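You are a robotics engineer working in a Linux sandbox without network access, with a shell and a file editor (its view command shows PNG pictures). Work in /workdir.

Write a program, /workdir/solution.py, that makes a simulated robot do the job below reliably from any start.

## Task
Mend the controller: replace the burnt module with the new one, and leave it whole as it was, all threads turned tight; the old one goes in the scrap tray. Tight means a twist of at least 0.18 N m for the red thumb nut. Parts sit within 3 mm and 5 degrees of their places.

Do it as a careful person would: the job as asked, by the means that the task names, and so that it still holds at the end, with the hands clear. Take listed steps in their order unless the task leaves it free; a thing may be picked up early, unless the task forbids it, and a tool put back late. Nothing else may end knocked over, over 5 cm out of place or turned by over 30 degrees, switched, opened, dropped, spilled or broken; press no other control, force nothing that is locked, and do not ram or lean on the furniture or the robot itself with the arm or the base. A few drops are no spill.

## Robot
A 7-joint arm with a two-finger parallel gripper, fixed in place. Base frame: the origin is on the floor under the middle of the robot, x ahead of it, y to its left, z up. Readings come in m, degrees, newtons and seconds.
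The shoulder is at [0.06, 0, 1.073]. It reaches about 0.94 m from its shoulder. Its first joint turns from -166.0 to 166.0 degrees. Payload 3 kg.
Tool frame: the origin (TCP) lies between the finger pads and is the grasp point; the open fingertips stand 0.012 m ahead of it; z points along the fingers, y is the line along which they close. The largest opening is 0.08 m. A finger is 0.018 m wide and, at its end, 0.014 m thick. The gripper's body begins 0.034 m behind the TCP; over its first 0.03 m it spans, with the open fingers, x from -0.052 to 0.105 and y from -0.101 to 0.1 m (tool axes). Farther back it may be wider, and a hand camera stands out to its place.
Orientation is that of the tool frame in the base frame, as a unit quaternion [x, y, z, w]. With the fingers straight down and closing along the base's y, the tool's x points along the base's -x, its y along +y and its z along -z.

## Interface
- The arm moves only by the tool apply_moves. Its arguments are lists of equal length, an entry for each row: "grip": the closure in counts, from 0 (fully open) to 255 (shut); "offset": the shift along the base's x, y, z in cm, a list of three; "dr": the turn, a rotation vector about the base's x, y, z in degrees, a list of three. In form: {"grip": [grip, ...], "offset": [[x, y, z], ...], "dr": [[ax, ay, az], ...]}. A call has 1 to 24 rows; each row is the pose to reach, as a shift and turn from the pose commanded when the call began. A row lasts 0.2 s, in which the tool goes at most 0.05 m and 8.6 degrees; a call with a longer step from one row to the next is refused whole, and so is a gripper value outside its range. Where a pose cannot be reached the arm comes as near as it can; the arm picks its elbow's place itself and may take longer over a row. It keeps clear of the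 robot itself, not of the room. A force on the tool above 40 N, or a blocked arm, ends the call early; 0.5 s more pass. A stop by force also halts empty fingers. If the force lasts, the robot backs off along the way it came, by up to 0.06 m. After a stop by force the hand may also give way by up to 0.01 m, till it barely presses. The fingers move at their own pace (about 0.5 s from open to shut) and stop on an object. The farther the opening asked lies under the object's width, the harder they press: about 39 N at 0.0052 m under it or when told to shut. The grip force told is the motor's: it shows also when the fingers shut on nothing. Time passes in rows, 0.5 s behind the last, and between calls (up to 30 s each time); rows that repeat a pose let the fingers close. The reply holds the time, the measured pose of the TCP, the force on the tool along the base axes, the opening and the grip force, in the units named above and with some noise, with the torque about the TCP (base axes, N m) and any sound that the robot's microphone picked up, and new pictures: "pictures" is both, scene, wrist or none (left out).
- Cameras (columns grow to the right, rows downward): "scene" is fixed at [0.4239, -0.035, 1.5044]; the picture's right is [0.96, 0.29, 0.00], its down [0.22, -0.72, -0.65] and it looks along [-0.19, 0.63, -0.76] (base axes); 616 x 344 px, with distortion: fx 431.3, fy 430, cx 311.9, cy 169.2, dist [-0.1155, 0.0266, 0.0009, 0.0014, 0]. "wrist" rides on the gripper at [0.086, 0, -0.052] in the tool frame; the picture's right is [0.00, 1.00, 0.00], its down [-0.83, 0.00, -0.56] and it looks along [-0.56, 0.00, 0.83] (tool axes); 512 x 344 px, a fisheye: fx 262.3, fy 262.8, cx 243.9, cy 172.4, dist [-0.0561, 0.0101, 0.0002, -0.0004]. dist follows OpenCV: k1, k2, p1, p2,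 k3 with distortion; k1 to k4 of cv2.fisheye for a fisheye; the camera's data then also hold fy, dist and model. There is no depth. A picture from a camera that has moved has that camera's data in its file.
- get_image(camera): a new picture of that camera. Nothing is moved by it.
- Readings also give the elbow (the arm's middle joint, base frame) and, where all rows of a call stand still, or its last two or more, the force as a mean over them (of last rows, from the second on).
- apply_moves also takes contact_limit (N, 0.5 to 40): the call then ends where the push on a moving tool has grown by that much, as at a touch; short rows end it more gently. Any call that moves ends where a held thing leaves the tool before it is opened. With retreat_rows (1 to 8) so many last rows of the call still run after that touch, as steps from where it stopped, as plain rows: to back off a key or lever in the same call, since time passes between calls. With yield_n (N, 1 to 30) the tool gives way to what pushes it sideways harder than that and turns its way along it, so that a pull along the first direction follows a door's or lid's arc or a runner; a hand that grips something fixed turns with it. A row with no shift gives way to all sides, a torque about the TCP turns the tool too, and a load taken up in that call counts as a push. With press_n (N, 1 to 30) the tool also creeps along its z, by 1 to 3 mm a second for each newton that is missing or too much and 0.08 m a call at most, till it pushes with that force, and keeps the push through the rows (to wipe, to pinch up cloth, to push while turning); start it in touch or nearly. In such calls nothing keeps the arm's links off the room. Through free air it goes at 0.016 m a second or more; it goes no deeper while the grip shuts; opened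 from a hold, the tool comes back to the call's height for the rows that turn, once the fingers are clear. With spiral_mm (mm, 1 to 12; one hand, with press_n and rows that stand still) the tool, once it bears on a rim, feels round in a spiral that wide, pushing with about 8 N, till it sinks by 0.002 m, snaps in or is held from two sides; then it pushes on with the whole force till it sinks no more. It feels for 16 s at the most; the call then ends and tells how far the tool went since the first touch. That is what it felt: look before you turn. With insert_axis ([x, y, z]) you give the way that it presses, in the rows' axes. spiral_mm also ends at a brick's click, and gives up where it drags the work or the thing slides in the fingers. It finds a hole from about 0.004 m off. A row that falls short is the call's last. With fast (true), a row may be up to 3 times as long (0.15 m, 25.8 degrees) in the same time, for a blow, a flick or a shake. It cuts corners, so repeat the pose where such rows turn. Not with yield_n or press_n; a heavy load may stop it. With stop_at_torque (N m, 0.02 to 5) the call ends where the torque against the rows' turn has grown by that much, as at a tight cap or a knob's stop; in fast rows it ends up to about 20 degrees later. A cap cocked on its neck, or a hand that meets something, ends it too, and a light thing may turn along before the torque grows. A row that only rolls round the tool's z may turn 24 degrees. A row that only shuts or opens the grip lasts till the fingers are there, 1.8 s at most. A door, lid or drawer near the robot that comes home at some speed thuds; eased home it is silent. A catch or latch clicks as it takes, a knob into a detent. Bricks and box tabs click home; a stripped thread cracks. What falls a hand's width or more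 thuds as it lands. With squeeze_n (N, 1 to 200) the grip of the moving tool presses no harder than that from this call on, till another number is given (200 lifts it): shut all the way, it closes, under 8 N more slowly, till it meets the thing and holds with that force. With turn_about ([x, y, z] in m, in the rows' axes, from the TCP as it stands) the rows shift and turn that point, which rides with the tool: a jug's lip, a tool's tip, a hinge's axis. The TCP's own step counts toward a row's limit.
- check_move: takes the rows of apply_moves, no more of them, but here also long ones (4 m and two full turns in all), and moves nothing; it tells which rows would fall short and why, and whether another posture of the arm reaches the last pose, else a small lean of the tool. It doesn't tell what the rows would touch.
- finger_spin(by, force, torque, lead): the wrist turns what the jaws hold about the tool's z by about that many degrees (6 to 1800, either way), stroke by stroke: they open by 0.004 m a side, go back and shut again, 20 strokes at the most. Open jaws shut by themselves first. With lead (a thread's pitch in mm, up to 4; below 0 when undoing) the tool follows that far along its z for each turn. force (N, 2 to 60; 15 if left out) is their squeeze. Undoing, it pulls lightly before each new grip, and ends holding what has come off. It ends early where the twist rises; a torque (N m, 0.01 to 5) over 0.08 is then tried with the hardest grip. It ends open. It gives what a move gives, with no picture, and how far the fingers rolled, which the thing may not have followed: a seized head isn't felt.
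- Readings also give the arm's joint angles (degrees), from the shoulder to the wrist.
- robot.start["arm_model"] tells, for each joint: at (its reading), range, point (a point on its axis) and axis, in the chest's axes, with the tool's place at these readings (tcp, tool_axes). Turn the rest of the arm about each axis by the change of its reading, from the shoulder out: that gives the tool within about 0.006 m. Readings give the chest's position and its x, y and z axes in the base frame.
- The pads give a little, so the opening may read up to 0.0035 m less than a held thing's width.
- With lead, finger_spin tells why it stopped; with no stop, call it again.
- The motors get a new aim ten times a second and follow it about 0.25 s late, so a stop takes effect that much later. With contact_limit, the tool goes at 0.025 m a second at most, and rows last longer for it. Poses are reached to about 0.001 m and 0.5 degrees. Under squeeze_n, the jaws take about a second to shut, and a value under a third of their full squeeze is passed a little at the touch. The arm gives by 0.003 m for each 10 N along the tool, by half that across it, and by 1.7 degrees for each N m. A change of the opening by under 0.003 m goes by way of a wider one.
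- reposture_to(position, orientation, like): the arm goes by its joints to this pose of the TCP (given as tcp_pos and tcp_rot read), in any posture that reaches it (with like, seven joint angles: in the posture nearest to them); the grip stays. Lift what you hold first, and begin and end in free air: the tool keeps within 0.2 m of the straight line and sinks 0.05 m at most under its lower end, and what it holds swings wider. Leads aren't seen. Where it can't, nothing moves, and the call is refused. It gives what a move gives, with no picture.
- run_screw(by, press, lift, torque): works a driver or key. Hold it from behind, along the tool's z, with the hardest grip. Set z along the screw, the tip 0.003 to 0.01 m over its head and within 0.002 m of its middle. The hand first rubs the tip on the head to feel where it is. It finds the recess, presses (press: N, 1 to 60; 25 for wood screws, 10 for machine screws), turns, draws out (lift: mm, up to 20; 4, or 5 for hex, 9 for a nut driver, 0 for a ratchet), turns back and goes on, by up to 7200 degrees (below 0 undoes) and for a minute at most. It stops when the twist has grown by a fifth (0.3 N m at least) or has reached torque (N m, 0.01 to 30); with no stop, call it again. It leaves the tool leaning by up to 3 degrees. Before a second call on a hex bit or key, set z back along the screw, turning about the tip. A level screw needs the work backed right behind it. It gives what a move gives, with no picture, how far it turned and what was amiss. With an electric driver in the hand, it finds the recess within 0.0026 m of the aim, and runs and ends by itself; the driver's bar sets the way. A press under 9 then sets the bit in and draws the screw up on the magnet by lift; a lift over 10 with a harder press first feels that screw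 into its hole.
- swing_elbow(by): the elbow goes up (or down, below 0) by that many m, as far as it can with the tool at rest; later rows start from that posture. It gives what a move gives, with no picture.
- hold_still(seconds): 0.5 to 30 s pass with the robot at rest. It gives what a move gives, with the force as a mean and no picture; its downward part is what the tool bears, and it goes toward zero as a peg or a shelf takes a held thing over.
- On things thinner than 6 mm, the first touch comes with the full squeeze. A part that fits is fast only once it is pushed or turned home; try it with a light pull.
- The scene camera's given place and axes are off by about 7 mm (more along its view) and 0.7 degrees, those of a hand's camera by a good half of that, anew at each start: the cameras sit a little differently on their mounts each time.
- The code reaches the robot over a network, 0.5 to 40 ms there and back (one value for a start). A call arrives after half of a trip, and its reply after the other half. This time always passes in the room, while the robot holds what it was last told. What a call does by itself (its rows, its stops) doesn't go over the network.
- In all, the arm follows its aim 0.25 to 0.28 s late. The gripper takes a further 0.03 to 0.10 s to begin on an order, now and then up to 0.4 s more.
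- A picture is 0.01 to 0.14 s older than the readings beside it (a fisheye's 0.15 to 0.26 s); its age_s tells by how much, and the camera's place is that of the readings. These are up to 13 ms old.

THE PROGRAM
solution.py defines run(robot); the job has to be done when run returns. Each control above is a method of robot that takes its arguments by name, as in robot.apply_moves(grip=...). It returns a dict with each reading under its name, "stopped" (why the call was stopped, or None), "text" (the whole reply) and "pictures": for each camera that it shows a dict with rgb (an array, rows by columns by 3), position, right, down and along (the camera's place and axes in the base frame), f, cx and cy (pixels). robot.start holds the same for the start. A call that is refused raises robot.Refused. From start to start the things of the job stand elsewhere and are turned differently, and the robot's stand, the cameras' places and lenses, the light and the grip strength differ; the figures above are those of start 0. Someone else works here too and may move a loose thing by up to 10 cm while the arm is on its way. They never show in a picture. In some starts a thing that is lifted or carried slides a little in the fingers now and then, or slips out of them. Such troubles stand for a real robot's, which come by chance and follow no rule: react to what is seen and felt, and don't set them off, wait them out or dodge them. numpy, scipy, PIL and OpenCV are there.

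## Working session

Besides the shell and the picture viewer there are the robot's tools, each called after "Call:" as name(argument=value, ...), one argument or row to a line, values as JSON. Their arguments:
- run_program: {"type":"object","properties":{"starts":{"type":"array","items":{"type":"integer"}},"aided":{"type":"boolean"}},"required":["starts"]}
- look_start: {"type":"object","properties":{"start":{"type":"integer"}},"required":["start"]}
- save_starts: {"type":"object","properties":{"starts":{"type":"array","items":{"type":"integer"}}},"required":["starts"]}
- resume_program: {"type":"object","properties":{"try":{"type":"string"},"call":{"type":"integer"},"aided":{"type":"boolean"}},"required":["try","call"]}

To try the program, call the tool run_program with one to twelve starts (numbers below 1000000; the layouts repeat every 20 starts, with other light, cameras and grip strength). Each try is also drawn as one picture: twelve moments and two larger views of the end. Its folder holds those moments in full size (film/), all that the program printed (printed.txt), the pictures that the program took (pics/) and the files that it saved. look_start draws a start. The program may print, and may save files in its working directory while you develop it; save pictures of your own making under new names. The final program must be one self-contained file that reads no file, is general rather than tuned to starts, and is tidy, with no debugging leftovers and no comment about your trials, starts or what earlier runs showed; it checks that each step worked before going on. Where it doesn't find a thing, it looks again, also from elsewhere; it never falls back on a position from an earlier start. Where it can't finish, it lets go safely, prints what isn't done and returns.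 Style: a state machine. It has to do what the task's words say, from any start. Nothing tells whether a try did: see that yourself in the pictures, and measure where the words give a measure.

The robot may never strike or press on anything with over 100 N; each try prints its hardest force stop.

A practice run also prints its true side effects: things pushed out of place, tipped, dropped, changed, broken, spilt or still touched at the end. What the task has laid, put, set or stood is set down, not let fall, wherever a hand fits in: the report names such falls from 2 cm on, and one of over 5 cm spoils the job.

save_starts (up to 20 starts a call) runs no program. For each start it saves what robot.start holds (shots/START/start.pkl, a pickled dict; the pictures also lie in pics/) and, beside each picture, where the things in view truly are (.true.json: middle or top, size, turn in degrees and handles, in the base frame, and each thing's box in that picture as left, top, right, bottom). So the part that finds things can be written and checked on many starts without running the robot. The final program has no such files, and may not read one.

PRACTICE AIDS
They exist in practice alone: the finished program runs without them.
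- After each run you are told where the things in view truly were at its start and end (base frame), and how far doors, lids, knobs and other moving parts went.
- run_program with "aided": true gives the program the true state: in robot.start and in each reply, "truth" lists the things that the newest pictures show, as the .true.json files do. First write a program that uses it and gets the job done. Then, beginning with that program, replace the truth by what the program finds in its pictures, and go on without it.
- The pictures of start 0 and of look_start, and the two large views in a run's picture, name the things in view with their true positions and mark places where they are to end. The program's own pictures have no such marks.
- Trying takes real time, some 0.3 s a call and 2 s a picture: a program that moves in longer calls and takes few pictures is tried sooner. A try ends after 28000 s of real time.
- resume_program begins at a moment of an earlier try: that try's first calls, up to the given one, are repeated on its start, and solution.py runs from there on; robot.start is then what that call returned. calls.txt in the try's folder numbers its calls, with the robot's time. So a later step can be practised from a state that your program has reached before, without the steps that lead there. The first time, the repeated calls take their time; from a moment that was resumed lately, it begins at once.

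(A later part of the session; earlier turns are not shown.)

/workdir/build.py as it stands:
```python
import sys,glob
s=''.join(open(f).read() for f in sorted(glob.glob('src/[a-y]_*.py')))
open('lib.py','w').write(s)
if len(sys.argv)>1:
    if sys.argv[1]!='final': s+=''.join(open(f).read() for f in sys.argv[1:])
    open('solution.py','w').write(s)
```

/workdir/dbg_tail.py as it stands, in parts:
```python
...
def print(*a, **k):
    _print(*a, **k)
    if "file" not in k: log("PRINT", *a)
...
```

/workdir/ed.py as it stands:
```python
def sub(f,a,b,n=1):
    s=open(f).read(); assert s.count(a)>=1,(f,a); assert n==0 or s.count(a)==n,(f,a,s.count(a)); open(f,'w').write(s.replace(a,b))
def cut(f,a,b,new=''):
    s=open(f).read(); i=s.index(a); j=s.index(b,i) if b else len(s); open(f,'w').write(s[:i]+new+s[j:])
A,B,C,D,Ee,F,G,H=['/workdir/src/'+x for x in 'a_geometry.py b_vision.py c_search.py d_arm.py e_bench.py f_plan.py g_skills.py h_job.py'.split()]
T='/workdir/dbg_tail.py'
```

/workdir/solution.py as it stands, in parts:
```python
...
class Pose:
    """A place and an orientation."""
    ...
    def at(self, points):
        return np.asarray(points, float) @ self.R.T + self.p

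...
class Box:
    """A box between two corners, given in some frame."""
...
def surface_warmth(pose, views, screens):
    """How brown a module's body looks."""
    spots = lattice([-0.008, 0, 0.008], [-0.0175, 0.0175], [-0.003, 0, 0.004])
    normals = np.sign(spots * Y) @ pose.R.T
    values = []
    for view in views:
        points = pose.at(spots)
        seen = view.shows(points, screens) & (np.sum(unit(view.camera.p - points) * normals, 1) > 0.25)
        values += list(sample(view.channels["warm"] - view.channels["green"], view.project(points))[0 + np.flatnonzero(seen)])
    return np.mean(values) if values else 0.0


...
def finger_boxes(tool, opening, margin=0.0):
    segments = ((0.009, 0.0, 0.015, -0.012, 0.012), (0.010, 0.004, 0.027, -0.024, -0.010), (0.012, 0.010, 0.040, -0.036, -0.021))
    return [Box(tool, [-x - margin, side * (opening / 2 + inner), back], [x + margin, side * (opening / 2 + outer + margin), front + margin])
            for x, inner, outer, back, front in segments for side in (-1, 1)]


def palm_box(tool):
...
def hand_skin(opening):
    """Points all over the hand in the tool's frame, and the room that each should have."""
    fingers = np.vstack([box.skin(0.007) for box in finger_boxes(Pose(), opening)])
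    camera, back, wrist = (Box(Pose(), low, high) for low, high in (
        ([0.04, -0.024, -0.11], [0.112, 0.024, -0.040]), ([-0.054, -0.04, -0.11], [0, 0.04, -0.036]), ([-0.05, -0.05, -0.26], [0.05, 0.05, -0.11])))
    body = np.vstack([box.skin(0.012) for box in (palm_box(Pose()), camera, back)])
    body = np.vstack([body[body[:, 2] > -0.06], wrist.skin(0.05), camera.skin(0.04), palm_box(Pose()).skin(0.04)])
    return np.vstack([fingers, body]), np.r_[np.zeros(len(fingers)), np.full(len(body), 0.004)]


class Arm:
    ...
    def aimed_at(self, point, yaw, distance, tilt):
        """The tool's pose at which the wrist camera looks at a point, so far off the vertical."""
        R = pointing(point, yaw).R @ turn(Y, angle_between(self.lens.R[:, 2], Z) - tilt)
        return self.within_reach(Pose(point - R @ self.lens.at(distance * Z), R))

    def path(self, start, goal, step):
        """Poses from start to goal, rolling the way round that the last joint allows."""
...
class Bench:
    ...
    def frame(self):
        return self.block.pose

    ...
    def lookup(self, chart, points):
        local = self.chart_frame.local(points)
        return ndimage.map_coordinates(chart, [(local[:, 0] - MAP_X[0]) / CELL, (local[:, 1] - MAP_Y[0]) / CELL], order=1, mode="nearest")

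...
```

```bash
cd /workdir && sed -n 730,1175p solution.py
```

```text
    portable, freedom = False, slack(0.01, 0.0003, 0.1, 10)
    lies, faces = [(np.eye(3), range(0, 180, 10))], [Pose()]
    least_share, view_count, view_height = 0.5, 2, 0.15

    def __init__(self, name):
        self.name, self.pose, self.seen = name, None, False

    def boxes(self):
        return [Box(self.pose, *self.bounds)]


class Block(Thing):
    shape, bounds = BLOCK, ([-0.115, -0.05, -BLOCK_HEIGHT], [0.115, 0.05, 0])
    lies = [(np.eye(3), range(-6, 7, 3))]
    view_height = 0.13


class Pad(Thing):
    shape, bounds = PAD, (-PAD.half, PAD.half)


class Tray(Thing):
    shape, bounds = TRAY, (-TRAY.half, TRAY.half)
    floor = -0.009

    def boxes(self):
        x, y, z = TRAY.half + 0.001
        walls = [Box(self.pose, [s * (x - 0.006), -y, -z], [s * x, y, z]) for s in (-1, 1)]
        return walls + [Box(self.pose, [-x, s * (y - 0.006), -z], [x, s * y, z]) for s in (-1, 1)]

    def holds(self, part):
        return np.all(np.abs(self.pose.local(part.pose.p)) < TRAY.half - [0.012, 0.012, -0.002])


class Part(Thing):
    """A thing that the robot handles. It looks the same again when turned by its `period`.
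    `tip_levels` are the heights for the fingertips, from the point that is gripped."""

    portable, freedom = True, slack(0.005, 0.004, 8, 10)
    faces = [Pose(), Pose(R=turn(X, 180))]
    least_share, view_height = 0.62, 0.09
    touch_force, colourful, period = 3.5, True, 360

    @property
    def tilt(self):
        return angle_between(self.pose.R[:, 2], Z)

    @cached_property
    def hull(self):
        return np.vstack([offset.at(shape.points) for shape, offset in self.detail])

    def squared(self, hold):
        """A hold after the closing pads have centred the part and turned it square to themselves."""
        return Pose(hold.p * [1, 0, 1], squared_to(hold.R, Y))


class Grip(NamedTuple):
    """A way to close the fingers on a part: the least and the greatest width that they may meet, and how far from square they are."""

    point: np.ndarray
    closing: np.ndarray
    least: float
    most: float
    skew: float = 0.0

    @property
    def opening(self):
        return self.most + 0.010


class Nut(Part):
    shape, detail, bounds = NUT, NUT_DETAIL, ([-0.012, -0.012, -0.0104], [0.012, 0.012, 0.0046])
    period, tip_levels = 15, (-0.007, -0.0045, -0.003)
    threaded = tight = False

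    @property
    def lies(self):
        tipped = [(turn(X, tilt), range(0, 360, 30)) for tilt in (35, 70)] + [(turn(X, 90), range(0, 180, 30))]
        return [(np.eye(3), [0])] + ([] if self.threaded else tipped)

    @property
    def freedom(self):
        return slack(0.005, 0.004, 0.5 if self.threaded else 8, 10)

    def squared(self, hold):
        return Pose(hold.p * [1, 0, 1], swing(hold.R[:, 2], hold.R[:, 2] * [1, 0, 1]) @ hold.R)

    def grips(self):
        axis = self.pose.R[:, 2]
        ways = [turn(Z, yaw) @ X for yaw in range(0, 360, 15)] if abs(axis[2]) > 0.95 else [Z, -Z]
        return [Grip(self.pose.p, unit(np.cross(axis, way)), 0.0255, 0.0255) for way in ways]


class Bar(Part):
    shape, detail, bounds = BAR, BAR_DETAIL, (-BAR.half, BAR.half)
    freedom, faces = slack(0.005, 0.004, 2, 3), [Pose()]
    lies = [(turn(Y, pitch) @ turn(X, roll), range(-12, 13, 3)) for pitch in range(-24, 25, 4) for roll in (0, 90)]
    least_share, view_height = 0.55, 0.11
    tip_levels, touch_force = (-0.0035,), 7

    def grips(self):
        across = unit(np.cross(Z, self.pose.R[:, 0]))
        width = 2 * np.abs(across @ self.pose.R) @ BAR.half
        return [Grip(self.pose.at([side * 0.025, 0, 0]), -side * across, 0.010, width) for side in (-1, 1)]


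class Module(Part):
    shape, detail, bounds = MODULE, MODULE_DETAIL, ([-0.013, -0.021, -MODULE_Z], [0.013, 0.021, 0.016])
    lies = [(np.eye(3), range(0, 180, 15))]
    lies += [(turn(turn(Z, way) @ X, tilt), range(0, 360, 15)) for way in (0, 45, 90, 135) for tilt in (40, 96)]
    view_count, colourful = 3, False

    @property
    def tip_levels(self):
        return (-0.0055, 0.0) if self.tilt < 60 else (-0.0055, 0.0, 0.005)

    def grips(self):
        """Across its body; and if it lies on its long side, also from its plate to its top, between the tabs."""
        upright = self.tilt < 30
        half = MODULE.half if upright else np.array([0.014, 0.021, 0.0105])
        ways = [(k, 2 * MODULE.half[k], 0.002 if upright else 0.004) for k in (0, 1) if abs(self.pose.R[2, k]) < 0.75]
        ways += [(2, 0.0202, -0.0018)] if abs(self.pose.R[2, 0]) > 0.8 else []
        grips = []
        for (k, width, z), side, skew, slant in itertools.product(ways, (-1, 1), (0, 12, -12, 24, -24), (0, 18, -18) if upright else (0,)):
            level = turn(Z, skew) @ unit(side * self.pose.R[:, k] * [1, 1, 0])
            closing = turn(np.cross(level, Z), slant) @ level
            grips.append(Grip(self.pose.at(z * Z), closing, width, 2 * np.abs(closing @ self.pose.R) @ half, abs(skew) + 3 * abs(slant)))
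        return grips


class Bench:
    """All that is known of the things on the bench."""

    def __init__(self):
        self.block, self.tray, self.pad = Block("controller"), Tray("scrap tray"), Pad("foam pad")
        self.nuts, self.bar = [Nut("thumb nut"), Nut("thumb nut")], Bar("clamp bar")
        self.burnt, self.new = Module("burnt module"), Module("new module")
        self.parts = self.nuts + [self.bar, self.burnt, self.new]
        self.socket_x = None
        self.chart_frame, self.bare, self.clutter = Pose(), np.zeros(MAP_SIZE), np.zeros(MAP_SIZE)

    @property
    def frame(self):
        return self.block.pose

    @property
    def level(self):
        return self.frame.p[2] - BLOCK_HEIGHT

    def neighbours(self):
        """The poses of the modules that stay in their sockets."""
        return [self.frame * Pose([x, 0, MODULE_Z]) for x in SOCKET_X if x != self.socket_x]

    def boxes(self, *but):
        """Boxes round everything on the bench but the given things."""
        things = [self.block, self.tray, self.pad] + self.parts
        boxes = [box for thing in things if thing.pose is not None and thing not in but for box in thing.boxes()]
        boxes += [Box(self.frame, [x - 0.0045, -0.0045, 0], [x + 0.0045, 0.0045, STUD_TOP]) for x in (-STUD_X, STUD_X)]
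        boxes += [Box(pose, *Module.bounds) for pose in self.neighbours()]
        return boxes + [Box(self.frame, [-0.0685, -0.0255, 0], [0.0685, 0.0255, 0.005])]

    def on_block(self, pose):
        x, y, z = self.frame.local(pose.p)
        return abs(x) < 0.12 and abs(y) < 0.055 and z > 0.002

    def screens(self, thing):
        return [] if thing is self.block else self.boxes(thing)

    def may_lie_at(self, thing, point):
        """Whether the place is free for a part, and something could bear it there."""
        if not thing.portable:
            return True
        solids = self.block.boxes() + [MODULE.box(pose) for pose in self.neighbours()]
        solids += [part.shape.box(part.pose) for part in self.parts if part.seen and part is not thing]
        if min(box.distance(point) for box in solids) < thing.shape.half.min() - 0.0025:
            return False
        height = point[2] - self.level
        if self.on_block(Pose(point)):
            return height < BLOCK_HEIGHT + 0.06
        return 0 < height < 0.045 and self.lookup(self.clutter, point[None])[0] < 0.05

    def credit(self, part, pose):
        """Counts for a pose at which the part is known to have been left, and against one that sinks into its support."""
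        gap = np.ones(6) if part.pose is None else part.pose.gap_to(pose)
        as_left = np.linalg.norm(gap[:3]) < 0.003 and np.linalg.norm(gap[3:5]) < 0.3
        hull = pose.at(part.hull)
        sunk = -min(hull[:, 2].min() - self.level, self.block.boxes()[0].distance(hull).min())
        return 0.22 * as_left - 60 * max(0, sunk - 0.002)

    def recognise(self, thing, guess, views):
        """The thing's pose near a guess, trying each way that it can lie; and how well it matches."""
        pieces, screens = [(thing.shape, Pose())], self.screens(thing)

        def judge(pose, freedom):
            pose, share = fit(pieces, pose, views, screens, freedom)
            extra = detail_match(thing.detail, pose, views, screens) - 0.45 + self.credit(thing, pose) if thing.portable else 0
            return pose, (share + extra) * self.may_lie_at(thing, pose.p), extra

        def attempt(pose):
            return max((judge(pose * face, thing.freedom) for face in thing.faces), key=lambda found: found[2])

        best = attempt(guess)
        if best[1] < 0.85:
            span = np.arange(-0.015, 0.016, 0.003)
            shifts = lattice(span, span, np.arange(-0.012, 0.013, 0.006) if thing.portable else [0])
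            poses = [guess] + [Pose(guess.p, turn(Z, guess.yaw + yaw) @ lie) for lie, yaws in thing.lies for yaw in yaws]
            for found in map(attempt, best_matches(pieces, poses, shifts, views, screens, 6)):
                if found[1] > best[1] + 0.03:
                    best = found
        axis = best[0].R[:, 2]
        if thing.portable and abs(axis[2]) > np.cos(np.radians(8)):
            level = judge(Pose(best[0].p, swing(axis, np.sign(axis[2]) * Z) @ best[0].R), slack(0.005, 0.004, 0.01, 10))
            if level[1] > best[1] - 0.1:
                return level[0], max(level[1], best[1])
        return best[:2]

    def landing(self, part):
        """Where a part comes to rest if it falls straight down."""
        hull = part.pose.at(part.hull[::4])
        drop = next((drop for drop in np.arange(0, 0.5, 0.002) if self.room(hull - drop * Z, part).min() < 0.001), 0.0)
        return part.pose.shifted(-drop * Z)

    def shift_block(self, pose):
        """The controller was seen at a new pose; what lies on it has gone along."""
        for part in self.parts:
            if part.pose is not None and self.on_block(part.pose):
                part.pose = pose * self.frame.inverse() * part.pose
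        self.block.pose = pose

    def chart(self, views):
        """Maps the bare mat. What hides it at the back counts as a steep slope behind the controller,
        where the leaflet leans. The far back corners, where gear of the mat's own colour may stand, count as walls."""
        self.chart_frame = self.frame
        mats = [view.mat.astype(np.float32) for view in views]
        share, _ = overhead_map(views, mats, self.boxes(), self.frame, -BLOCK_HEIGHT)
        self.bare = CELL * ndimage.distance_transform_edt(ndimage.binary_closing(share > 0.3))
        flats = [view.mat | (view.channels["warm"] < np.median(view.channels["warm"][view.mat]) - 0.15) for view in views]
        share, known = overhead_map(views, [flat.astype(np.float32) for flat in flats], self.boxes(), self.frame, -BLOCK_HEIGHT)
        heap = (share < 0.15) & (MAP_Y > 0.055) & ((known > 0) | (MAP_Y > 0.15))
        heap = ndimage.binary_opening(np.pad(heap, 20, mode="edge"), np.ones((13, 13)))[20:-20, 20:-20]
        slopes = np.where(np.abs(MAP_X)[:, None] < 0.31, 1.7 * heap, 5.0 * (heap | (MAP_Y > 0.07)))
        self.clutter = ndimage.maximum_filter(CELL * np.cumsum(slopes, axis=1), (7, 3))

    def lookup(self, chart, points):
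        local = self.chart_frame.local(points)
        return ndimage.map_coordinates(chart, [(local[:, 0] - MAP_X[0]) / CELL, (local[:, 1] - MAP_Y[0]) / CELL], order=1, mode="nearest")

    def room(self, points, *but):
        """How far each point is from the bench and from all things but the given ones."""
        height = points[:, 2] - self.level
        heap = self.lookup(self.clutter, points)
        room = np.where(heap > 0.002, 0.5 * (height - heap), height)
        low = height < 0.12
        if low.any():
            room[low] = np.min([room[low]] + [box.distance(points[low]) for box in self.boxes(*but)], axis=0)
        return room


# ---------------------------------------------------------------------------------------- planning

LEANS = (0, 3, -3, 7, -7, 14, -14, 22, -22, 26, -26, 30, -30, 34, 38, 42, 46)


def lean_cost(tool_axes):
    lean = angle_between(tool_axes[:, 2], -Z)
    return lean / 10 if lean < max(LEANS) + 2 else np.inf


class Site:
    """Where a part is to go: its seat in the frame of a base, how deep it sinks in to get there,
    and the steps in which it may be turned there, if not just by its own period."""

    def __init__(self, base, seat, depth=0.0, period=None):
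        self.base, self.seat, self.depth, self.period = base, seat, depth, period

    def lies(self, part, hold):
        """The ways for the held part to lie there, each with a cost."""
        return [(0.0, self.seat)]

    def options(self, part, hold):
        """Poses of the part in the base's frame, each with a cost."""
        yaws = range(0, 360, self.period or part.period)
        return [(cost, Pose(lie.p, turn(Z, yaw) @ lie.R)) for cost, lie in self.lies(part, hold) for yaw in yaws]

    def least_cost(self, part, hold):
        return min([np.inf] + [cost + lean_cost(lie.R @ hold.R.T) for cost, lie in self.lies(part, hold)])


class Rest(Site):
    """A bare spot of the mat, where a part is set down as nearly upright as may be for a better grip."""

    def lies(self, part, hold):
        up, lies = hold.R[:, 2], []
        upright = np.clip(np.degrees(np.arctan2(up[0], -up[2])), min(LEANS), max(LEANS))
        for lean in (upright,) + LEANS:
            R = DOWN @ turn(Y, lean) @ hold.R
            tilt = angle_between(R[:, 2], Z)
            if tilt < part.tilt + 3:
                lies.append((tilt / 6, Pose(self.seat.p - (part.hull @ R[2]).min() * Z, R)))
        return lies

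    def options(self, part, hold):
        return [(cost + (part.period == 360) * abs(pose.yaw) / 45, pose) for cost, pose in super().options(part, hold)]


class Planner:
    """Chooses poses of the hand that the arm can take and that keep clear of things."""

    def __init__(self, arm, bench):
        self.arm, self.bench = arm, bench
        self.shunned = []

    def troubles(self, tool):
        """How often a pose like this one has led to trouble in the present step."""
        gaps = [tool.gap_to(other) for other in self.shunned]
        return sum(np.linalg.norm(gap[:3]) < 0.03 and np.linalg.norm(gap[3:]) < 0.5 for gap in gaps)

    def strain(self, tool):
        """A cost for leaning, for stretching, for turning the camera away from the controller's front,
        and for coming near a pose that has led to trouble."""
        if not self.arm.can_take(tool):
            return np.inf
        return (lean_cost(tool.R) + 200 * max(0, self.arm.overreach(tool) + 0.008)
                + abs(wrap(heading(tool) - self.bench.frame.yaw - 90)) / 180 + 8 * self.troubles(tool))

    def room(self, tool, opening, *but):
        """How far the hand and the wrist keep from the bench and from all things but the given ones."""
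        points, margins = hand_skin(round(opening, 3))
        room = self.bench.room(np.vstack([tool.at(points), self.arm.wrist(tool) + UNDER_WRIST]), *but)
        return np.min(room - np.pad(margins, (0, len(UNDER_WRIST))))

    def crowding(self, tool, opening, part):
        """A cost for coming close to things at this pose and on the way down to it."""
        room = min(self.room(tool.shifted(up * Z), opening, part) for up in (0, 0.008, 0.02))
        return np.inf if room < -0.001 else 800 * max(0, 0.003 - room)

    @staticmethod
    def cheapest(options, further_cost, limit=np.inf):
        """The option with the least total of its listed cost and a further one that is slow to find."""
        best = None
        for cost, option in sorted(options, key=lambda entry: entry[0]):
            if cost >= limit:
                break
            cost += further_cost(option, limit - cost)
            if cost < limit:
                best, limit = option, cost
        return (np.inf if best is None else limit), best

    def placing(self, part, hold, opening, site, limit=np.inf):
        """The best pose for the held part at a site, in the frame of the site's base: (cost, pose)."""
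        def tool(seat):
            return site.base.pose * seat * hold.inverse()

        options = [(cost + self.strain(tool(seat)), seat) for cost, seat in site.options(part, hold)]
        return self.cheapest(options, lambda seat, _: self.crowding(tool(seat), opening, part), limit)

    def grasp(self, part, site):
        """The best way to take a part so that it can go to a site: the tool's pose and the grip; or None.
        A part goes into a close fit only from a square grip on it as it stands upright,
        and a grip that has led to trouble serves only for bringing it to a rest."""
        grips = [grip for grip in part.grips() if not site.depth or (part.tilt < 15 and not grip.skew)]
        options = []
        for grip, lean, (rank, tips) in itertools.product(grips, LEANS, enumerate(part.tip_levels)):
            down = unit(grip.closing * grip.closing[2] - Z)
            axis = turn(grip.closing, lean) @ down
            ahead = 0.006 * np.cos(np.radians(lean)) + 0.009 * abs(np.sin(np.radians(lean)))
            tool = Pose(grip.point - 0.006 * axis - (tips + ahead) * down, np.column_stack([np.cross(grip.closing, axis), grip.closing, axis]))
            hold = part.squared(tool.inverse() * part.pose)
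            least = site.least_cost(part, hold)
            awkward = 1.5 * rank + 2 * bool(grip.skew) + grip.skew / 10
            if isinstance(site, Rest) or not self.troubles(tool):
                options.append((self.strain(tool) + awkward + least, (tool, grip, hold, least)))

        def further_cost(option, limit):
            tool, grip, hold, least = option
            cost = self.crowding(tool, grip.opening, part)
            if cost < limit and self.room(tool, grip.least, part) < -0.002:
                return np.inf
            return cost if cost >= limit else cost + self.placing(part, hold, grip.least + 0.010, site, limit - cost + least)[0] - least

        best = self.cheapest(options, further_cost)[1]
        return best and best[:2]

    def over_stud(self, point):
        """The most upright pose with the tool at a point that the arm reaches with a little to spare."""
        outward = unit((point - self.arm.shoulder) * [1, 1, 0])
        poses = [pointing(point, self.bench.frame.yaw + 90, np.tan(np.radians(lean)) * outward - Z) for lean in np.arange(0, 10, 0.5)]
        return next((pose for pose in poses if self.arm.overreach(pose) <= -0.004), poses[-1])

    def rest(self, part):
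        """A site on the mat with room all round, near the robot; or None. A long part lies along the controller."""
        spots = lattice(np.arange(-0.26, 0.23, 0.02), np.arange(-0.22, 0.12, 0.02), [-BLOCK_HEIGHT])
        points = self.bench.frame.at(spots)
        length = max(0, part.shape.half[0] - 0.015)
        bare = np.min([self.bench.lookup(self.bench.bare, self.bench.frame.at(spots + x * X)) for x in np.linspace(-length, length, 7)], axis=0)
        room = np.min([box.distance(points + 0.055 * Z) for box in self.bench.boxes(part)], axis=0)
        beyond = np.array([self.arm.overreach(pointing(point, 0)) for point in points])
        merit = 2 * np.minimum(bare, 0.05) + np.minimum(room, 0.11) - np.maximum(beyond + 0.06, 0)
        merit -= 0.4 * np.maximum(spots[:, 1] + 0.08, 0) + 0.5 * np.maximum(np.abs(spots[:, 0]) - 0.2, 0)
        merit[bare < (0.016 if length else 0.028)] = -np.inf
        return Rest(self.bench.block, Pose(spots[merit.argmax()]), period=180 if length else 30) if np.isfinite(merit.max()) else None

    def lookouts(self, thing, point, count, yaws=None):
        """Poses from which the camera sees a thing at a point well, from different sides."""
        spots = point + lattice(*([-h, 0, h] for h in np.minimum(thing.shape.half, 0.015)))
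        screens = self.bench.boxes(thing)
        options = []
        for yaw in self.bench.frame.yaw + 90 + np.arange(0, 360, 20) if yaws is None else yaws:
            for height in thing.view_height + np.arange(0, 0.13, 0.02):
                tool = self.arm.within_reach(pointing(point + height * Z, yaw))
                if self.arm.can_take(tool) and self.room(tool, FULL_OPENING) > 0.02:
                    seen = 1 - hidden(screens, tool.at(self.arm.lens.p), spots).mean()
                    options.append((seen - 0.3 * self.strain(tool) - 2 * height, tool))
                    break
        chosen = []
        while options and len(chosen) < count:
            apart = [min([80] + [abs(wrap(heading(tool) - heading(other))) for other in chosen]) for _, tool in options]
            chosen.append(options.pop(np.argmax([merit + gap / 120 for (merit, _), gap in zip(options, apart)]))[1])
        chosen.sort(key=self.arm.roll)
        here = self.arm.roll(self.arm.tool)
        return chosen[::-1] if chosen and here > (self.arm.roll(chosen[0]) + self.arm.roll(chosen[-1])) / 2 else chosen

    def route(self, goal, load, hold):
        """Poses from here to the goal: straight, or else over the top at the least height that is clear."""
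        start = self.arm.aim
        burden = np.zeros((0, 3)) if load is None else Box(hold, *load.bounds).skin(0.008)

        def room(tool):
            return min([self.room(tool, max(self.arm.opening, self.arm.gap), load)] + list(self.bench.room(tool.at(burden), load)))

        routes = []
        for top in [-np.inf] + list(max(start.p[2], goal.p[2]) + np.array([0, 0.015, 0.03, 0.05, 0.08, 0.12, 0.17])):
            a, b = (self.arm.within_reach(end.shifted((top - end.p[2]) * Z)) if top > end.p[2] else end for end in (start, goal))
            across = self.arm.path(a, b, 0.03)
            clear = min(room(tool) for tool in [a] + self.arm.path(a, b, 0.01))
            rise = [] if a is start else self.arm.path(start, a, 0.02)
            sink = [] if b is goal else self.arm.path(b, goal, 0.02)
            routes.append((clear, rise + rise[-1:] + across + across[-1:] * bool(sink) + sink))
            if clear > 0.012:
                break
        return max(routes, key=lambda entry: entry[0])[1]


# ------------------------------------------------------------------------------------------ skills
```

```bash
cd /workdir && sed -n 1175,1480p solution.py
```

```text
FAIR_SHARE = 0.42
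HEAVIEST_PART = 5.5


class Worker:
    """Looking, taking and placing, each checked."""

    def __init__(self, robot):
        self.arm, self.bench = Arm(robot), Bench()
        self.planner = Planner(self.arm, self.bench)
        self.mount = Pose()
        self.load = self.hold = self.hold_seen = None
        self.doubts = Counter()

    # Moving

    def check_load(self, stopped=None):
        """Notices that the carried part has left the fingers."""
        if self.load is not None:
            self.load.pose = self.arm.tool * self.hold
            if not self.arm.gripping or "left" in (stopped or ""):
                part, self.load = self.load, None
                part.pose, part.seen = self.bench.landing(part), False
                self.arm.set_jaws(0.02)
                raise Setback(f"the {part.name} slipped out of the fingers")

    def travel(self, goal, must_arrive=True):
        stopped = self.arm.follow(self.planner.route(goal, self.load, self.hold), rest=2)
        self.check_load(stopped)
        if stopped and (must_arrive or stopped != OUT_OF_REACH) and np.linalg.norm(self.arm.tool.p - goal.p) > 0.02:
            self.planner.shunned.append(goal)
            raise Setback(f"the arm stopped on its way: {stopped}")

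    def feel(self, way, force, step=0.002):
        """Moves gently until something is touched. Tells whether that happened."""
        stopped = self.arm.shift(way, step, contact_limit=force)
        self.check_load(stopped)
        return stopped is not None

    def approach(self, goal, force):
        """Moves gently to a pose near other things."""
        for _ in range(2):
            stopped = self.arm.move(goal, 0.004, contact_limit=force)
            self.check_load(stopped)
            if not stopped or np.linalg.norm(self.arm.tool.p - goal.p) < 0.003:
                return
        self.planner.shunned.append(goal)
        self.rise(0.02)
        raise Setback("something is in the hand's way")

    def rise(self, height):
        self.check_load(self.arm.move(self.arm.within_reach(self.arm.aim.shifted(height * Z)), 0.015))

    # Looking

    def look(self):
        tool = self.arm.tool
        screens = finger_boxes(tool, self.arm.gap + 0.002, 0.002) + [palm_box(tool)]
        return View(self.arm.picture("wrist"), self.mount, screens)

    def look_from(self, poses):
        views = []
        for pose in poses:
            self.travel(pose, must_arrive=False)
            views.append(self.look())
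            views[-1].screens += self.load.boxes() if self.load else []
        return views

    def survey(self, wide=False):
        """Pictures of the bench round the controller."""
        frame = self.bench.frame
        aims = [(0.17, -0.10, 0), (0, 0, 0), (-0.17, -0.10, 0)]
        if wide:
            aims = [(-0.2, 0.02, -60), (-0.04, 0.03, -70), (0, -0.12, 0), (0.04, 0.03, 70), (0.22, 0.02, 60)]
        return self.look_from([self.arm.aimed_at(frame.at([x, y, 0]), frame.yaw + 90 + yaw, 0.27, 30) for x, y, yaw in aims])

    def doubt(self, thing):
        """A glance has not shown a thing in its place. It is looked for, twice at the most in one step."""
        self.doubts[thing] += 1
        if self.doubts[thing] <= 2:
            thing.seen = False
            raise Setback(f"the {thing.name} does not seem to be where it was")

    def follow_base(self, base, views):
        """Follows a small shift of the controller or the tray, and notices a large one."""
        views, screens = [view for view in views if view.camera.p[2] > base.pose.p[2] + 0.04], self.bench.boxes(base)
        if sum(len(view.outline(base.shape, base.pose, screens)[0]) for view in views) < 25:
            return
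        pose, share = fit([(base.shape, Pose())], base.pose, views, screens, slack(0.001, 0.0001, 0.01, 0.5))
        if share >= base.least_share:
            self.believe(base, pose)
        elif share < base.least_share - 0.15:
            self.doubt(base)

    def believe(self, thing, pose):
        if thing is self.bench.block:
            self.bench.shift_block(pose)
        thing.pose, thing.seen = pose, True

    def guesses(self, thing, views):
        """Likely poses of a thing in the pictures, the best first."""
        bench, screens = self.bench, self.bench.screens(thing)
        levels = (0.012 - BLOCK_HEIGHT, 0.012, 0.030) if thing.portable else (-BLOCK_HEIGHT - thing.bounds[0][2],)
        found = [entry for level in levels for entry in likely_poses(thing.shape, views, screens, bench.frame, level, 8)]
        found = [(contrast, pose) for contrast, pose in found if bench.may_lie_at(thing, pose.p)]
        ranked = []
        for contrast, pose in sorted(found, key=lambda entry: -entry[0])[:8]:
            if thing in (bench.block, bench.bar) and pose.R[:, 0] @ bench.frame.R[:, 0] < 0:
                pose = pose * Pose(R=turn(Z, 180))
            pose, share = bench.recognise(thing, pose, views)
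            share -= 0 if thing.pose is None else max(0, np.linalg.norm(pose.p - thing.pose.p) - 0.15)
            if all(np.linalg.norm(pose.p - other.p) > 0.02 or share > merit for merit, other in ranked):
                ranked.append((share, pose))
        return sorted(ranked, key=lambda entry: -entry[0])

    def inspect(self, thing, guess):
        """Looks closely at a guessed pose. Gives how well the thing matches there, its pose and the pictures."""
        views = self.look_from(self.planner.lookouts(thing, guess.p, thing.view_count))
        if not views:
            return 0.0, guess, views
        if thing is not self.bench.block and self.bench.on_block(guess):
            on_block = self.bench.frame.inverse() * guess
            self.follow_base(self.bench.block, views)
            guess = self.bench.frame * on_block
        pose, share = self.bench.recognise(thing, guess, views)
        return share, pose, views

    def facing(self, module, pose, views):
        """Tells a module's two ends apart by its tabs, looking along it if need be."""
        screens = self.bench.boxes(module)
        evidence = tab_evidence(pose, views, screens)
        if abs(evidence) < 0.4:
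            views = views + self.look_from(self.planner.lookouts(module, pose.p, 2, pose.yaw + np.array([80, 100, -80, -100])))
            evidence = tab_evidence(pose, views, screens)
        return pose if evidence >= 0 else pose * Pose(R=turn(Z, 180))

    def places_to_look(self, thing, album):
        if thing.pose is not None:
            yield thing.pose
        for wide in (False, True):
            album += self.survey(wide)
            yield from (guess for _, guess in self.guesses(thing, album)[:3])

    def locate(self, thing):
        """Finds a thing: where it is believed to be, or else anywhere on the bench.
        If nothing matches well, the best fair match is taken."""
        thing.seen, album, findings = False, [], []
        for guess in self.places_to_look(thing, album):
            findings.append(self.inspect(thing, guess))
            share, pose, views = findings[-1]
            album += views
            if share >= thing.least_share:
                break
        share, pose, views = max(findings, key=lambda found: found[0], default=(0, None, None))
        if share < FAIR_SHARE:
            raise Setback(f"the {thing.name} was not found")
        self.believe(thing, self.facing(thing, pose, views) if thing is self.bench.new else pose)

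    # Handling

    def hold_in_view(self, expected):
        """How the held part lies in the fingers in a new picture, and that picture."""
        tool, view = self.arm.tool, self.look()
        seen, strength = find_in_hand(self.load, tool * expected, view, self.bench.boxes(self.load), tool.R)
        return (tool.inverse() * seen if strength > 0.3 else expected), view

    def take_hold(self, part, expected):
        """Records how the part lies in the closed fingers."""
        self.load, self.hold = part, part.squared(self.arm.tool.inverse() * expected)
        self.hold_seen, _ = self.hold_in_view(self.hold)
        if np.linalg.norm(self.hold_seen.p - self.hold.p) > 0.004 or angle_between(self.hold_seen.R[:, 2], self.hold.R[:, 2]) > 4:
            self.hold = self.hold_seen

    def check_hold(self):
        """Follows a slide in the fingers, if a second picture from higher up bears it out. Gives the last picture."""
        for second in (False, True):
            if second:
                self.rise(0.015)
            seen, view = self.hold_in_view(self.hold_seen)
            shift = (seen.p - self.hold_seen.p) * [1, 0, 1]
            if np.linalg.norm(shift) < 0.0013 and angle_between(seen.R[:, 2], self.hold_seen.R[:, 2]) < 2.6:
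                return view
        self.hold, self.hold_seen = Pose(self.hold.p + shift, seen.R @ self.hold_seen.R.T @ self.hold.R), seen
        self.check_load()
        return view

    def close_in(self, part, tool, opening):
        """Brings the open fingers round a part, with a last look on the way."""
        self.travel(self.arm.within_reach(tool.shifted(0.045 * Z)))
        self.arm.set_jaws(opening)
        views, screens = [self.look()], self.bench.boxes(part)
        if len(views[0].outline(part.shape, part.pose, screens)[0]) > 20:
            pose, share = fit([(part.shape, Pose())], part.pose, views, screens, slack(0.0005, 0.0001, 0.1, 1))
            if share < 0.25 or np.linalg.norm(pose.p - part.pose.p) > 0.003:
                self.doubt(part)
        above = tool.shifted(-0.020 * tool.R[:, 2])
        for goal, within in ((above, 0.0012), (tool, 0.0007)):
            self.approach(goal, 6)
            self.arm.settle(goal, within)

    def take(self, part, site):
        """Picks a part up so that it can go to the site. False if there is no such grip."""
        grasp = self.planner.grasp(part, site)
        if grasp is None:
            return False
        tool, grip = grasp
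        self.close_in(part, tool, grip.opening)
        self.arm.set_jaws(0.0)
        if not self.arm.gripping or not grip.least - 0.005 < self.arm.gap < grip.most + 0.005:
            self.arm.set_jaws(grip.opening)
            self.planner.shunned.append(tool)
            part.seen = False
            raise Setback(f"the fingers did not close on the {part.name}")
        self.take_hold(part, part.pose)
        self.lift()
        return True

    def lift(self):
        """Lifts the gripped part clear, or lets it go again if it is caught on something."""
        start = self.arm.aim
        if self.feel(0.024 * Z, 12, 0.004) or self.arm.pull > HEAVIEST_PART:
            self.arm.move(start, 0.002, contact_limit=15)
            self.planner.shunned.append(self.arm.tool)
            self.bench.block.seen = False
            raise Setback(f"the {self.release().name} is caught")
        self.check_hold()

    def release(self):
        part, self.load = self.load, None
        part.pose, part.seen = self.arm.tool * self.hold, False
        self.arm.set_jaws(min(self.arm.gap + 0.009, FULL_OPENING))
        return part

    def line_up(self, site):
        """Brings the carried part close over its site, looking at both on the way. Gives its seat, or None."""
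        def over(height):
            return (site.base.pose * seat * self.hold.inverse()).shifted((site.depth + height) * Z)

        for _ in range(3):
            hold = self.hold
            _, seat = self.planner.placing(self.load, hold, self.arm.gap + 0.009, site)
            if seat is None:
                return None
            self.travel(over(0.030))
            self.follow_base(site.base, [self.check_hold()])
            if self.hold is hold:
                break
        self.approach(over(0.006), 8)
        self.follow_base(site.base, [self.look()])
        self.arm.settle(over(0.004), 0.0005 if site.depth else 0.0012, self.load.shape.half.max())
        self.check_load()
        return site.base.pose * seat

    def lower(self, site, seat, allowed):
        """Lowers the carried part by touch, and works it in if it sticks. Tells whether it came down far enough."""
        def too_high():
            return (self.arm.tool * self.hold).p[2] - seat.p[2]

        for _ in range(3):
            before = too_high()
            touched = self.feel(-(before + 0.006) * Z, self.load.touch_force)
            if touched and (too_high() < allowed or before - too_high() < 0.001):
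                break
        if site.depth and too_high() > allowed:
            self.arm.press_down(6)
        if site.depth and too_high() > max(allowed, site.depth - 0.003):
            self.arm.press_down(6, spiral_mm=4)
        self.check_load()
        return too_high() < allowed + 0.001

    def set_down(self, site):
        """Sets the carried part down at its site and lets go. False if it cannot go there as it is held."""
        for allowed in (0.0022, 0.0022) if site.depth else (0.004, 0.008, 0.013):
            seat = self.line_up(site)
            if seat is None:
                return False
            if self.lower(site, seat, allowed):
                self.release()
                return True
            self.rise(0.02)
        return False

    def carry(self, part, site):
        """Takes a part to a site; or to a rest on the mat, if it needs another grip first."""
        if self.load is None:
            self.locate(part)
            if not self.take(part, site):
                site = self.resting_place(part)
                if not self.take(part, site):
                    raise Setback(f"there is no room to grip the {part.name}")
        if not self.set_down(site) and not self.set_down(self.resting_place(part)):
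            raise Setback(f"there is no room to set the {part.name} down")
        self.withdraw()

    def resting_place(self, part):
        self.bench.chart(self.survey())
        site = self.planner.rest(part)
        if site is None:
            raise Setback("there is no bare spot on the mat")
        return site

    def withdraw(self):
        self.arm.shift(-0.022 * self.arm.tool.R[:, 2], 0.008)
        self.rise(0.02)
```

```bash
cd /workdir && sed -n 1480,1790p solution.py
```

```text
# --------------------------------------------------------------------------------------------- job

THREAD_PITCH_MM = 1.0
LEAST_TWIST, AMPLE_TWIST = 0.22, 0.30
PARKING_Y = -0.035
NUT_FOOT, NUT_START, NUT_ENTRY, NUT_GRIP_Z = 0.0104, 0.0058, 0.0042, 0.0505


class State(Enum):
    FIND_CONTROLLER = "find the controller"
    SURVEY_BENCH = "look over the bench"
    FIND_THING = "find a thing"
    UNSCREW_NUT = "unscrew a thumb nut"
    PARK_NUT = "put a thumb nut aside"
    PARK_BAR = "put the clamp bar aside"
    SCRAP_MODULE = "put the burnt module in the scrap tray"
    FIT_MODULE = "fit the new module"
    LAY_BAR = "lay the clamp bar on its studs"
    START_NUT = "put a thumb nut on its stud"
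    TIGHTEN_NUT = "tighten a thumb nut"
    CHECK_WORK = "check the work"
    DONE = "done"


class Repair(Worker):
    """The state machine. Each state does one step; what is then known of the parts decides the next."""

    MOST_STEPS, MOST_SETBACKS_IN_A_ROW = 130, 10

    def __init__(self, robot):
        super().__init__(robot)
        self.calibrated = self.surveyed = self.checked = False
        self.first_views = []
        self.actions = {
            State.FIND_CONTROLLER: self.find_controller, State.SURVEY_BENCH: self.survey_bench, State.FIND_THING: self.locate,
            State.UNSCREW_NUT: self.unscrew_nut, State.PARK_NUT: self.park_nut, State.PARK_BAR: self.park_bar,
            State.SCRAP_MODULE: self.scrap_module, State.FIT_MODULE: self.fit_module, State.LAY_BAR: self.lay_bar,
            State.START_NUT: self.start_nut, State.TIGHTEN_NUT: self.tighten_nut, State.CHECK_WORK: self.check_work}

    def run(self):
        setbacks = 0
        for _ in range(self.MOST_STEPS):
            state, thing = self.next_state()
            if state is State.DONE:
                print("Done: the new module is in, both nuts are tight and the burnt module is in the tray.")
                return
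            self.checked = False
            try:
                self.actions[state](thing)
                if state not in (State.SURVEY_BENCH, State.FIND_THING):
                    setbacks, self.doubts, self.planner.shunned = 0, Counter(), []
            except (Setback, self.arm.robot.Refused) as trouble:
                print(f"Could not {state.value} this time: {trouble}.")
                setbacks, self.surveyed = setbacks + 1, self.load is not None
                if setbacks >= self.MOST_SETBACKS_IN_A_ROW:
                    break
        self.give_up()

    # What is where

    def sits_at(self, part, place, within, height, tilt):
        miss = self.bench.frame.local(part.pose.p) - place
        return part is not self.load and np.linalg.norm(miss[:2]) < within and abs(miss[2]) < height and part.tilt < tilt

    def stud_under(self, nut):
        within, height = (0.008, 0.008) if nut.threaded else (0.003, 0.0052)
        return next((x for x in (-STUD_X, STUD_X) if self.sits_at(nut, [x, 0, NUT_Z + 0.003], within, height, 12)), None)

    def crossed(self, nut):
        """Whether a nut has run tight before reaching the bar."""
        return nut.tight and self.bench.frame.local(nut.pose.p)[2] > NUT_Z + 0.0025

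    def parking_under(self, nut):
        return next((x for x in (-STUD_X, STUD_X) if self.sits_at(nut, [x, PARKING_Y, NUT_FOOT], 0.006, 0.003, 10)), None)

    def bar_at(self, place, within, height, tilt):
        askew = abs((self.bench.bar.pose.yaw - self.bench.frame.yaw + 90) % 180 - 90)
        return self.sits_at(self.bench.bar, place, within, height, tilt) and askew < 4

    def bar_on_studs(self):
        return self.bar_at([0, 0, BAR_Z], 0.003, 0.0022, 3)

    def bar_out_of_the_way(self):
        bench = self.bench
        room = bench.bar.boxes()[0].distance(bench.frame.at([bench.socket_x, 0, MODULE_Z]))
        aside = bench.bar is not self.load and not bench.on_block(bench.bar.pose) and room > 0.06
        return aside or self.bar_at([0, PARKING_Y, 0.020], 0.008, 0.004, 5)

    def burnt_in_tray(self):
        return self.bench.burnt is not self.load and self.bench.tray.holds(self.bench.burnt)

    def new_in_socket(self):
        new = self.bench.new
        askew = abs(wrap(new.pose.yaw - self.bench.frame.yaw))
        return self.sits_at(new, [self.bench.socket_x, 0, MODULE_Z], 0.003, 0.0022, 6) and askew < 5

    def next_state(self):
        bench = self.bench
        if not self.calibrated:
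            return State.FIND_CONTROLLER, None
        if not self.surveyed and bench.block.seen:
            return State.SURVEY_BENCH, None
        for thing in [bench.block, bench.tray] + bench.parts:
            if not thing.seen and thing is not self.load:
                return State.FIND_THING, thing
        nuts = sorted(bench.nuts, key=lambda nut: nut is not self.load)
        swapped = self.new_in_socket()
        for nut in nuts:
            nut.threaded = self.stud_under(nut) is not None
            nut.tight &= nut.threaded
            if nut.threaded and self.load is None and (self.crossed(nut) or not (swapped and self.bar_on_studs())):
                return State.UNSCREW_NUT, nut
        if not swapped and self.load not in (bench.burnt, bench.new):
            if not self.bar_out_of_the_way():
                loose = [nut for nut in nuts if self.parking_under(nut) is None]
                return (State.PARK_NUT, loose[0]) if loose and self.load is not bench.bar else (State.PARK_BAR, bench.bar)
        if not self.burnt_in_tray() and self.load in (None, bench.burnt):
            return State.SCRAP_MODULE, bench.burnt
        if not swapped:
            return State.FIT_MODULE, bench.new
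        if not self.bar_on_studs() and self.load in (None, bench.bar):
            return State.LAY_BAR, bench.bar
        for nut in sorted(nuts, key=lambda nut: (nut is not self.load, not nut.threaded)):
            if not nut.tight:
                return (State.TIGHTEN_NUT if nut.threaded else State.START_NUT), nut
        return (State.DONE if self.checked else State.CHECK_WORK), None

    # The states

    def sight_controller(self):
        """The controller's rough pose, from either camera, with the hand moved about if need be."""
        home = self.arm.tool
        for angle in (0, 35, -35, 70, -70):
            if angle:
                about = Pose(self.arm.shoulder, turn(Z, angle))
                self.arm.move(Pose(about.at(home.p - about.p), about.R @ home.R), rest=2)
            for camera in ("scene", "wrist"):
                pose = spot_controller(View(self.arm.picture(camera)), self.arm.shoulder)
                if pose is not None:
                    return pose
        raise Setback("it is not in sight")

    def find_controller(self, _):
        bench, arm = self.bench, self.arm
        rough = self.sight_controller()
        arm.move(arm.aimed_at(rough.p, rough.yaw + 90, 0.32, 28), rest=2)
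        views = [self.look()]
        frame = spot_controller(views[0], arm.shoulder)
        if frame is None:
            raise Setback("the hand's camera does not see it")
        self.assume_closed(frame)
        bench.chart(views)
        front = frame.yaw + 90
        poses = [arm.aimed_at(frame.p, front + yaw, distance, tilt) for yaw, distance, tilt in ((-70, 0.23, 34), (0, 0.20, 18), (80, 0.23, 34), (0, 0.18, 48))]
        poses += [arm.within_reach(pointing(frame.at([x, -0.005, 0.078]), front)) for x in (-0.07, 0.07)]
        views += self.look_from(poses)
        frame, self.mount, share = calibrate(WHOLE_CONTROLLER, frame, views, controller_screens(frame))
        if share < 0.6:
            raise Setback("its pictures do not agree")
        self.assume_closed(frame)
        warmth = [surface_warmth(frame * Pose([x, 0, MODULE_Z]), views, bench.bar.boxes()) for x in SOCKET_X]
        bench.socket_x = SOCKET_X[int(np.argmax(warmth))]
        self.believe(bench.burnt, frame * Pose([bench.socket_x, 0, MODULE_Z]))
        self.first_views, self.calibrated = views[:5], True

    def survey_bench(self, _):
        bench = self.bench
        views, self.first_views = self.first_views + self.survey(), []
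        self.follow_base(bench.block, views)
        for thing in (bench.tray, bench.pad) + (bench.new,) * (bench.new.pose is None):
            for share, pose in self.guesses(thing, views)[:1]:
                if share > thing.least_share:
                    thing.pose = pose
        bench.chart(views)
        self.surveyed = True

    def assume_closed(self, frame):
        bench = self.bench
        bench.block.pose, bench.block.seen = frame, True
        self.believe(bench.bar, frame * Pose([0, 0, BAR_Z]))
        for nut, x in zip(bench.nuts, (-STUD_X, STUD_X)):
            self.believe(nut, frame * Pose([x, 0, NUT_Z]))
            nut.threaded = True

    def enclose_nut(self, nut):
        """Sets the open fingers round a nut on its stud, on the stud's axis."""
        x, height = self.stud_under(nut), self.bench.frame.local(nut.pose.p)[2]
        if x is None:
            raise Setback("it is not on its stud")
        self.close_in(nut, self.planner.over_stud(self.bench.frame.at([x, 0, max(height, NUT_Z) + 0.005])), 0.040)

    def unscrew_nut(self, nut):
        self.locate(nut)
        self.enclose_nut(nut)
        below = nut.pose.p - self.arm.tool.p
        nut.tight = nut.seen = False
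        for attempt in range(7):
            harder = {"force": 20} if attempt < 4 else {"force": 35, "torque": 0.6}
            self.arm.spin(by=-1800, lead=-THREAD_PITCH_MM, **harder)
            if self.arm.gripping:
                nut.threaded = False
                self.take_hold(nut, Pose(self.arm.tool.p + below, nut.pose.R))
                self.hold = Pose([*self.hold.p[:2], self.hold_seen.p[2]], self.hold.R)
                self.lift()
                return
            if self.arm.tool.p[2] > self.bench.frame.p[2] + NUT_GRIP_Z + 0.002:
                self.move_to_height(NUT_GRIP_Z)
        self.withdraw()
        self.bench.block.seen = False
        raise Setback("it does not come off")

    def move_to_height(self, height):
        self.arm.shift((self.bench.frame.p[2] + height - self.arm.tool.p[2]) * Z, 0.002, contact_limit=6)

    def free_end(self, nut, taken):
        """The end of the controller nearest to a nut, of those that the other nut has not taken."""
        other = taken(next(other for other in self.bench.nuts if other is not nut))
        return -other if other is not None else np.copysign(STUD_X, self.bench.frame.local(nut.pose.p)[0])

    def park_nut(self, nut):
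        self.carry(nut, Site(self.bench.block, Pose([self.free_end(nut, self.parking_under), PARKING_Y, NUT_FOOT])))

    def park_bar(self, bar):
        self.carry(bar, Site(self.bench.block, Pose([0, PARKING_Y, 0.020])))

    def scrap_module(self, burnt):
        tray = self.bench.tray
        if self.load is None:
            self.locate(tray)
        lie = squared_to(burnt.pose.R, Z)
        self.carry(burnt, Site(tray, Pose((tray.floor - (burnt.hull @ lie[2]).min()) * Z, lie), period=15))

    def fit_module(self, new):
        self.carry(new, Site(self.bench.block, Pose([self.bench.socket_x, 0, MODULE_Z]), 0.005))

    def lay_bar(self, bar):
        self.carry(bar, Site(self.bench.block, Pose([0, 0, BAR_Z]), STUD_TOP - BAR_Z + 0.005))

    def start_nut(self, nut):
        self.carry(nut, Site(self.bench.block, Pose([self.free_end(nut, self.stud_under), 0, NUT_Z + NUT_START]), NUT_ENTRY))

    def tighten_nut(self, nut):
        self.enclose_nut(nut)
        nut.pose = self.bench.frame * Pose([self.stud_under(nut), 0, NUT_Z])
        nut.seen = self.bench.block.seen = False
        for attempt in range(5):
            self.move_to_height(NUT_GRIP_Z)
            stopped = self.arm.spin(by=1800, lead=THREAD_PITCH_MM, force=20, torque=LEAST_TWIST)
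            nut.tight = (bool(stopped) or attempt >= 2) and self.wrench() >= LEAST_TWIST
            if nut.tight:
                break
        self.arm.set_jaws(0.045)
        self.withdraw()
        if not nut.tight:
            raise Setback("it did not come down tight on the bar")

    def wrench(self):
        """Turns a nut on by small steps with the hardest grip. Gives the greatest twist that it bore, in N m."""
        if self.arm.roll(self.arm.tool) < 80 - ROLL_RANGE:
            self.arm.twist(-80)
        self.arm.set_jaws(0.0)
        twists, borne = [0.0, 0.0], 0.0
        while borne < AMPLE_TWIST and len(twists) < 22:
            twists.append(self.arm.twist(3))
            borne = max(borne, np.mean(twists[-3:]))
        self.arm.set_jaws(0.040)
        return borne

    def check_work(self, _):
        self.locate(self.bench.tray)
        self.locate(self.bench.burnt)
        self.clear_hands()
        self.checked = True

    def clear_hands(self):
        frame = self.bench.frame
        self.travel(self.arm.aimed_at(frame.p, frame.yaw + 90, 0.3, 30))

    def unfinished(self):
        bench = self.bench
        goals = (("the burnt module into the scrap tray", (bench.tray, bench.burnt), self.burnt_in_tray),
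                 ("the new module into its socket", (bench.new,), self.new_in_socket),
                 ("the clamp bar back onto its studs", (bench.new, bench.bar), lambda: self.new_in_socket() and self.bar_on_studs()),
                 ("both thumb nuts tight", (), lambda: all(nut.tight for nut in bench.nuts)))
        return [goal for goal, things, met in goals if any(thing.pose is None for thing in things) or not met()]

    def give_up(self):
        print(f"Not done: {'; '.join(self.unfinished()) or 'the last check of the work'}.")
        try:
            if self.load is not None and not self.set_down(self.resting_place(self.load)):
                raise Setback("no room")
        except (Setback, self.arm.robot.Refused):
            if self.load is not None:
                self.arm.shift(-0.3 * Z, 0.004, contact_limit=4)
                self.release()
        self.withdraw()
        self.rise(0.08)


def run(robot):
    Repair(robot).run()
```

```bash
cd /workdir && cat > /tmp/e.py <<'EOF'
import sys; sys.path.insert(0,'/workdir')
from ed import *
sub(C,"[0 + np.flatnonzero(seen)]","[seen]")
sub(D,"""    return [Box(tool, [-x - margin, side * (opening / 2 + inner), back], [x + margin, side * (opening / 2 + outer + margin), front + margin])
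            for x, inner, outer, back, front in segments for side in (-1, 1)]
""","""    return [Box(tool, [-x - margin, side * (opening / 2 + inner), back],
                [x + margin, side * (opening / 2 + outer + margin), front + margin])
            for x, inner, outer, back, front in segments for side in (-1, 1)]
""")
sub(D,"""    camera, back, wrist = (Box(Pose(), low, high) for low, high in (
        ([0.04, -0.024, -0.11], [0.112, 0.024, -0.040]), ([-0.054, -0.04, -0.11], [0, 0.04, -0.036]), ([-0.05, -0.05, -0.26], [0.05, 0.05, -0.11])))
""","""    camera = Box(Pose(), [0.04, -0.024, -0.11], [0.112, 0.024, -0.040])
    back = Box(Pose(), [-0.054, -0.04, -0.11], [0, 0.04, -0.036])
    wrist = Box(Pose(), [-0.05, -0.05, -0.26], [0.05, 0.05, -0.11])
""")
sub(F,"""            tool = Pose(grip.point - 0.006 * axis - (tips + ahead) * down, np.column_stack([np.cross(grip.closing, axis), grip.closing, axis]))
""","""            axes = np.column_stack([np.cross(grip.closing, axis), grip.closing, axis])
            tool = Pose(grip.point - 0.006 * axis - (tips + ahead) * down, axes)
""")
sub(F,"""        bare = np.min([self.bench.lookup(self.bench.bare, self.bench.frame.at(spots + x * X)) for x in np.linspace(-length, length, 7)], axis=0)
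""","""        stretch = [self.bench.frame.at(spots + x * X) for x in np.linspace(-length, length, 7)]
        bare = np.min([self.bench.lookup(self.bench.bare, under) for under in stretch], axis=0)
""")
sub(H,"""        poses = [arm.aimed_at(frame.p, front + yaw, distance, tilt) for yaw, distance, tilt in ((-70, 0.23, 34), (0, 0.20, 18), (80, 0.23, 34), (0, 0.18, 48))]
""","""        sights = ((-70, 0.23, 34), (0, 0.20, 18), (80, 0.23, 34), (0, 0.18, 48))
        poses = [arm.aimed_at(frame.p, front + yaw, distance, tilt) for yaw, distance, tilt in sights]
""")
EOF
python /tmp/e.py && python build.py final && python -c "
import importlib.util,sys
s=importlib.util.spec_from_file_location('s','solution.py'); m=importlib.util.module_from_spec(s); s.loader.exec_module(m); print(m.hand_skin(0.04)[0].shape)
" && awk 'length>140' solution.py | wc -l && rm -rf src_023 && cp -r src src_023 && cp solution.py final_023.py; python -m pyflakes solution.py 2>&1 | head
```

```text
(990, 3)
0
python3.13: No module named pyflakes
```

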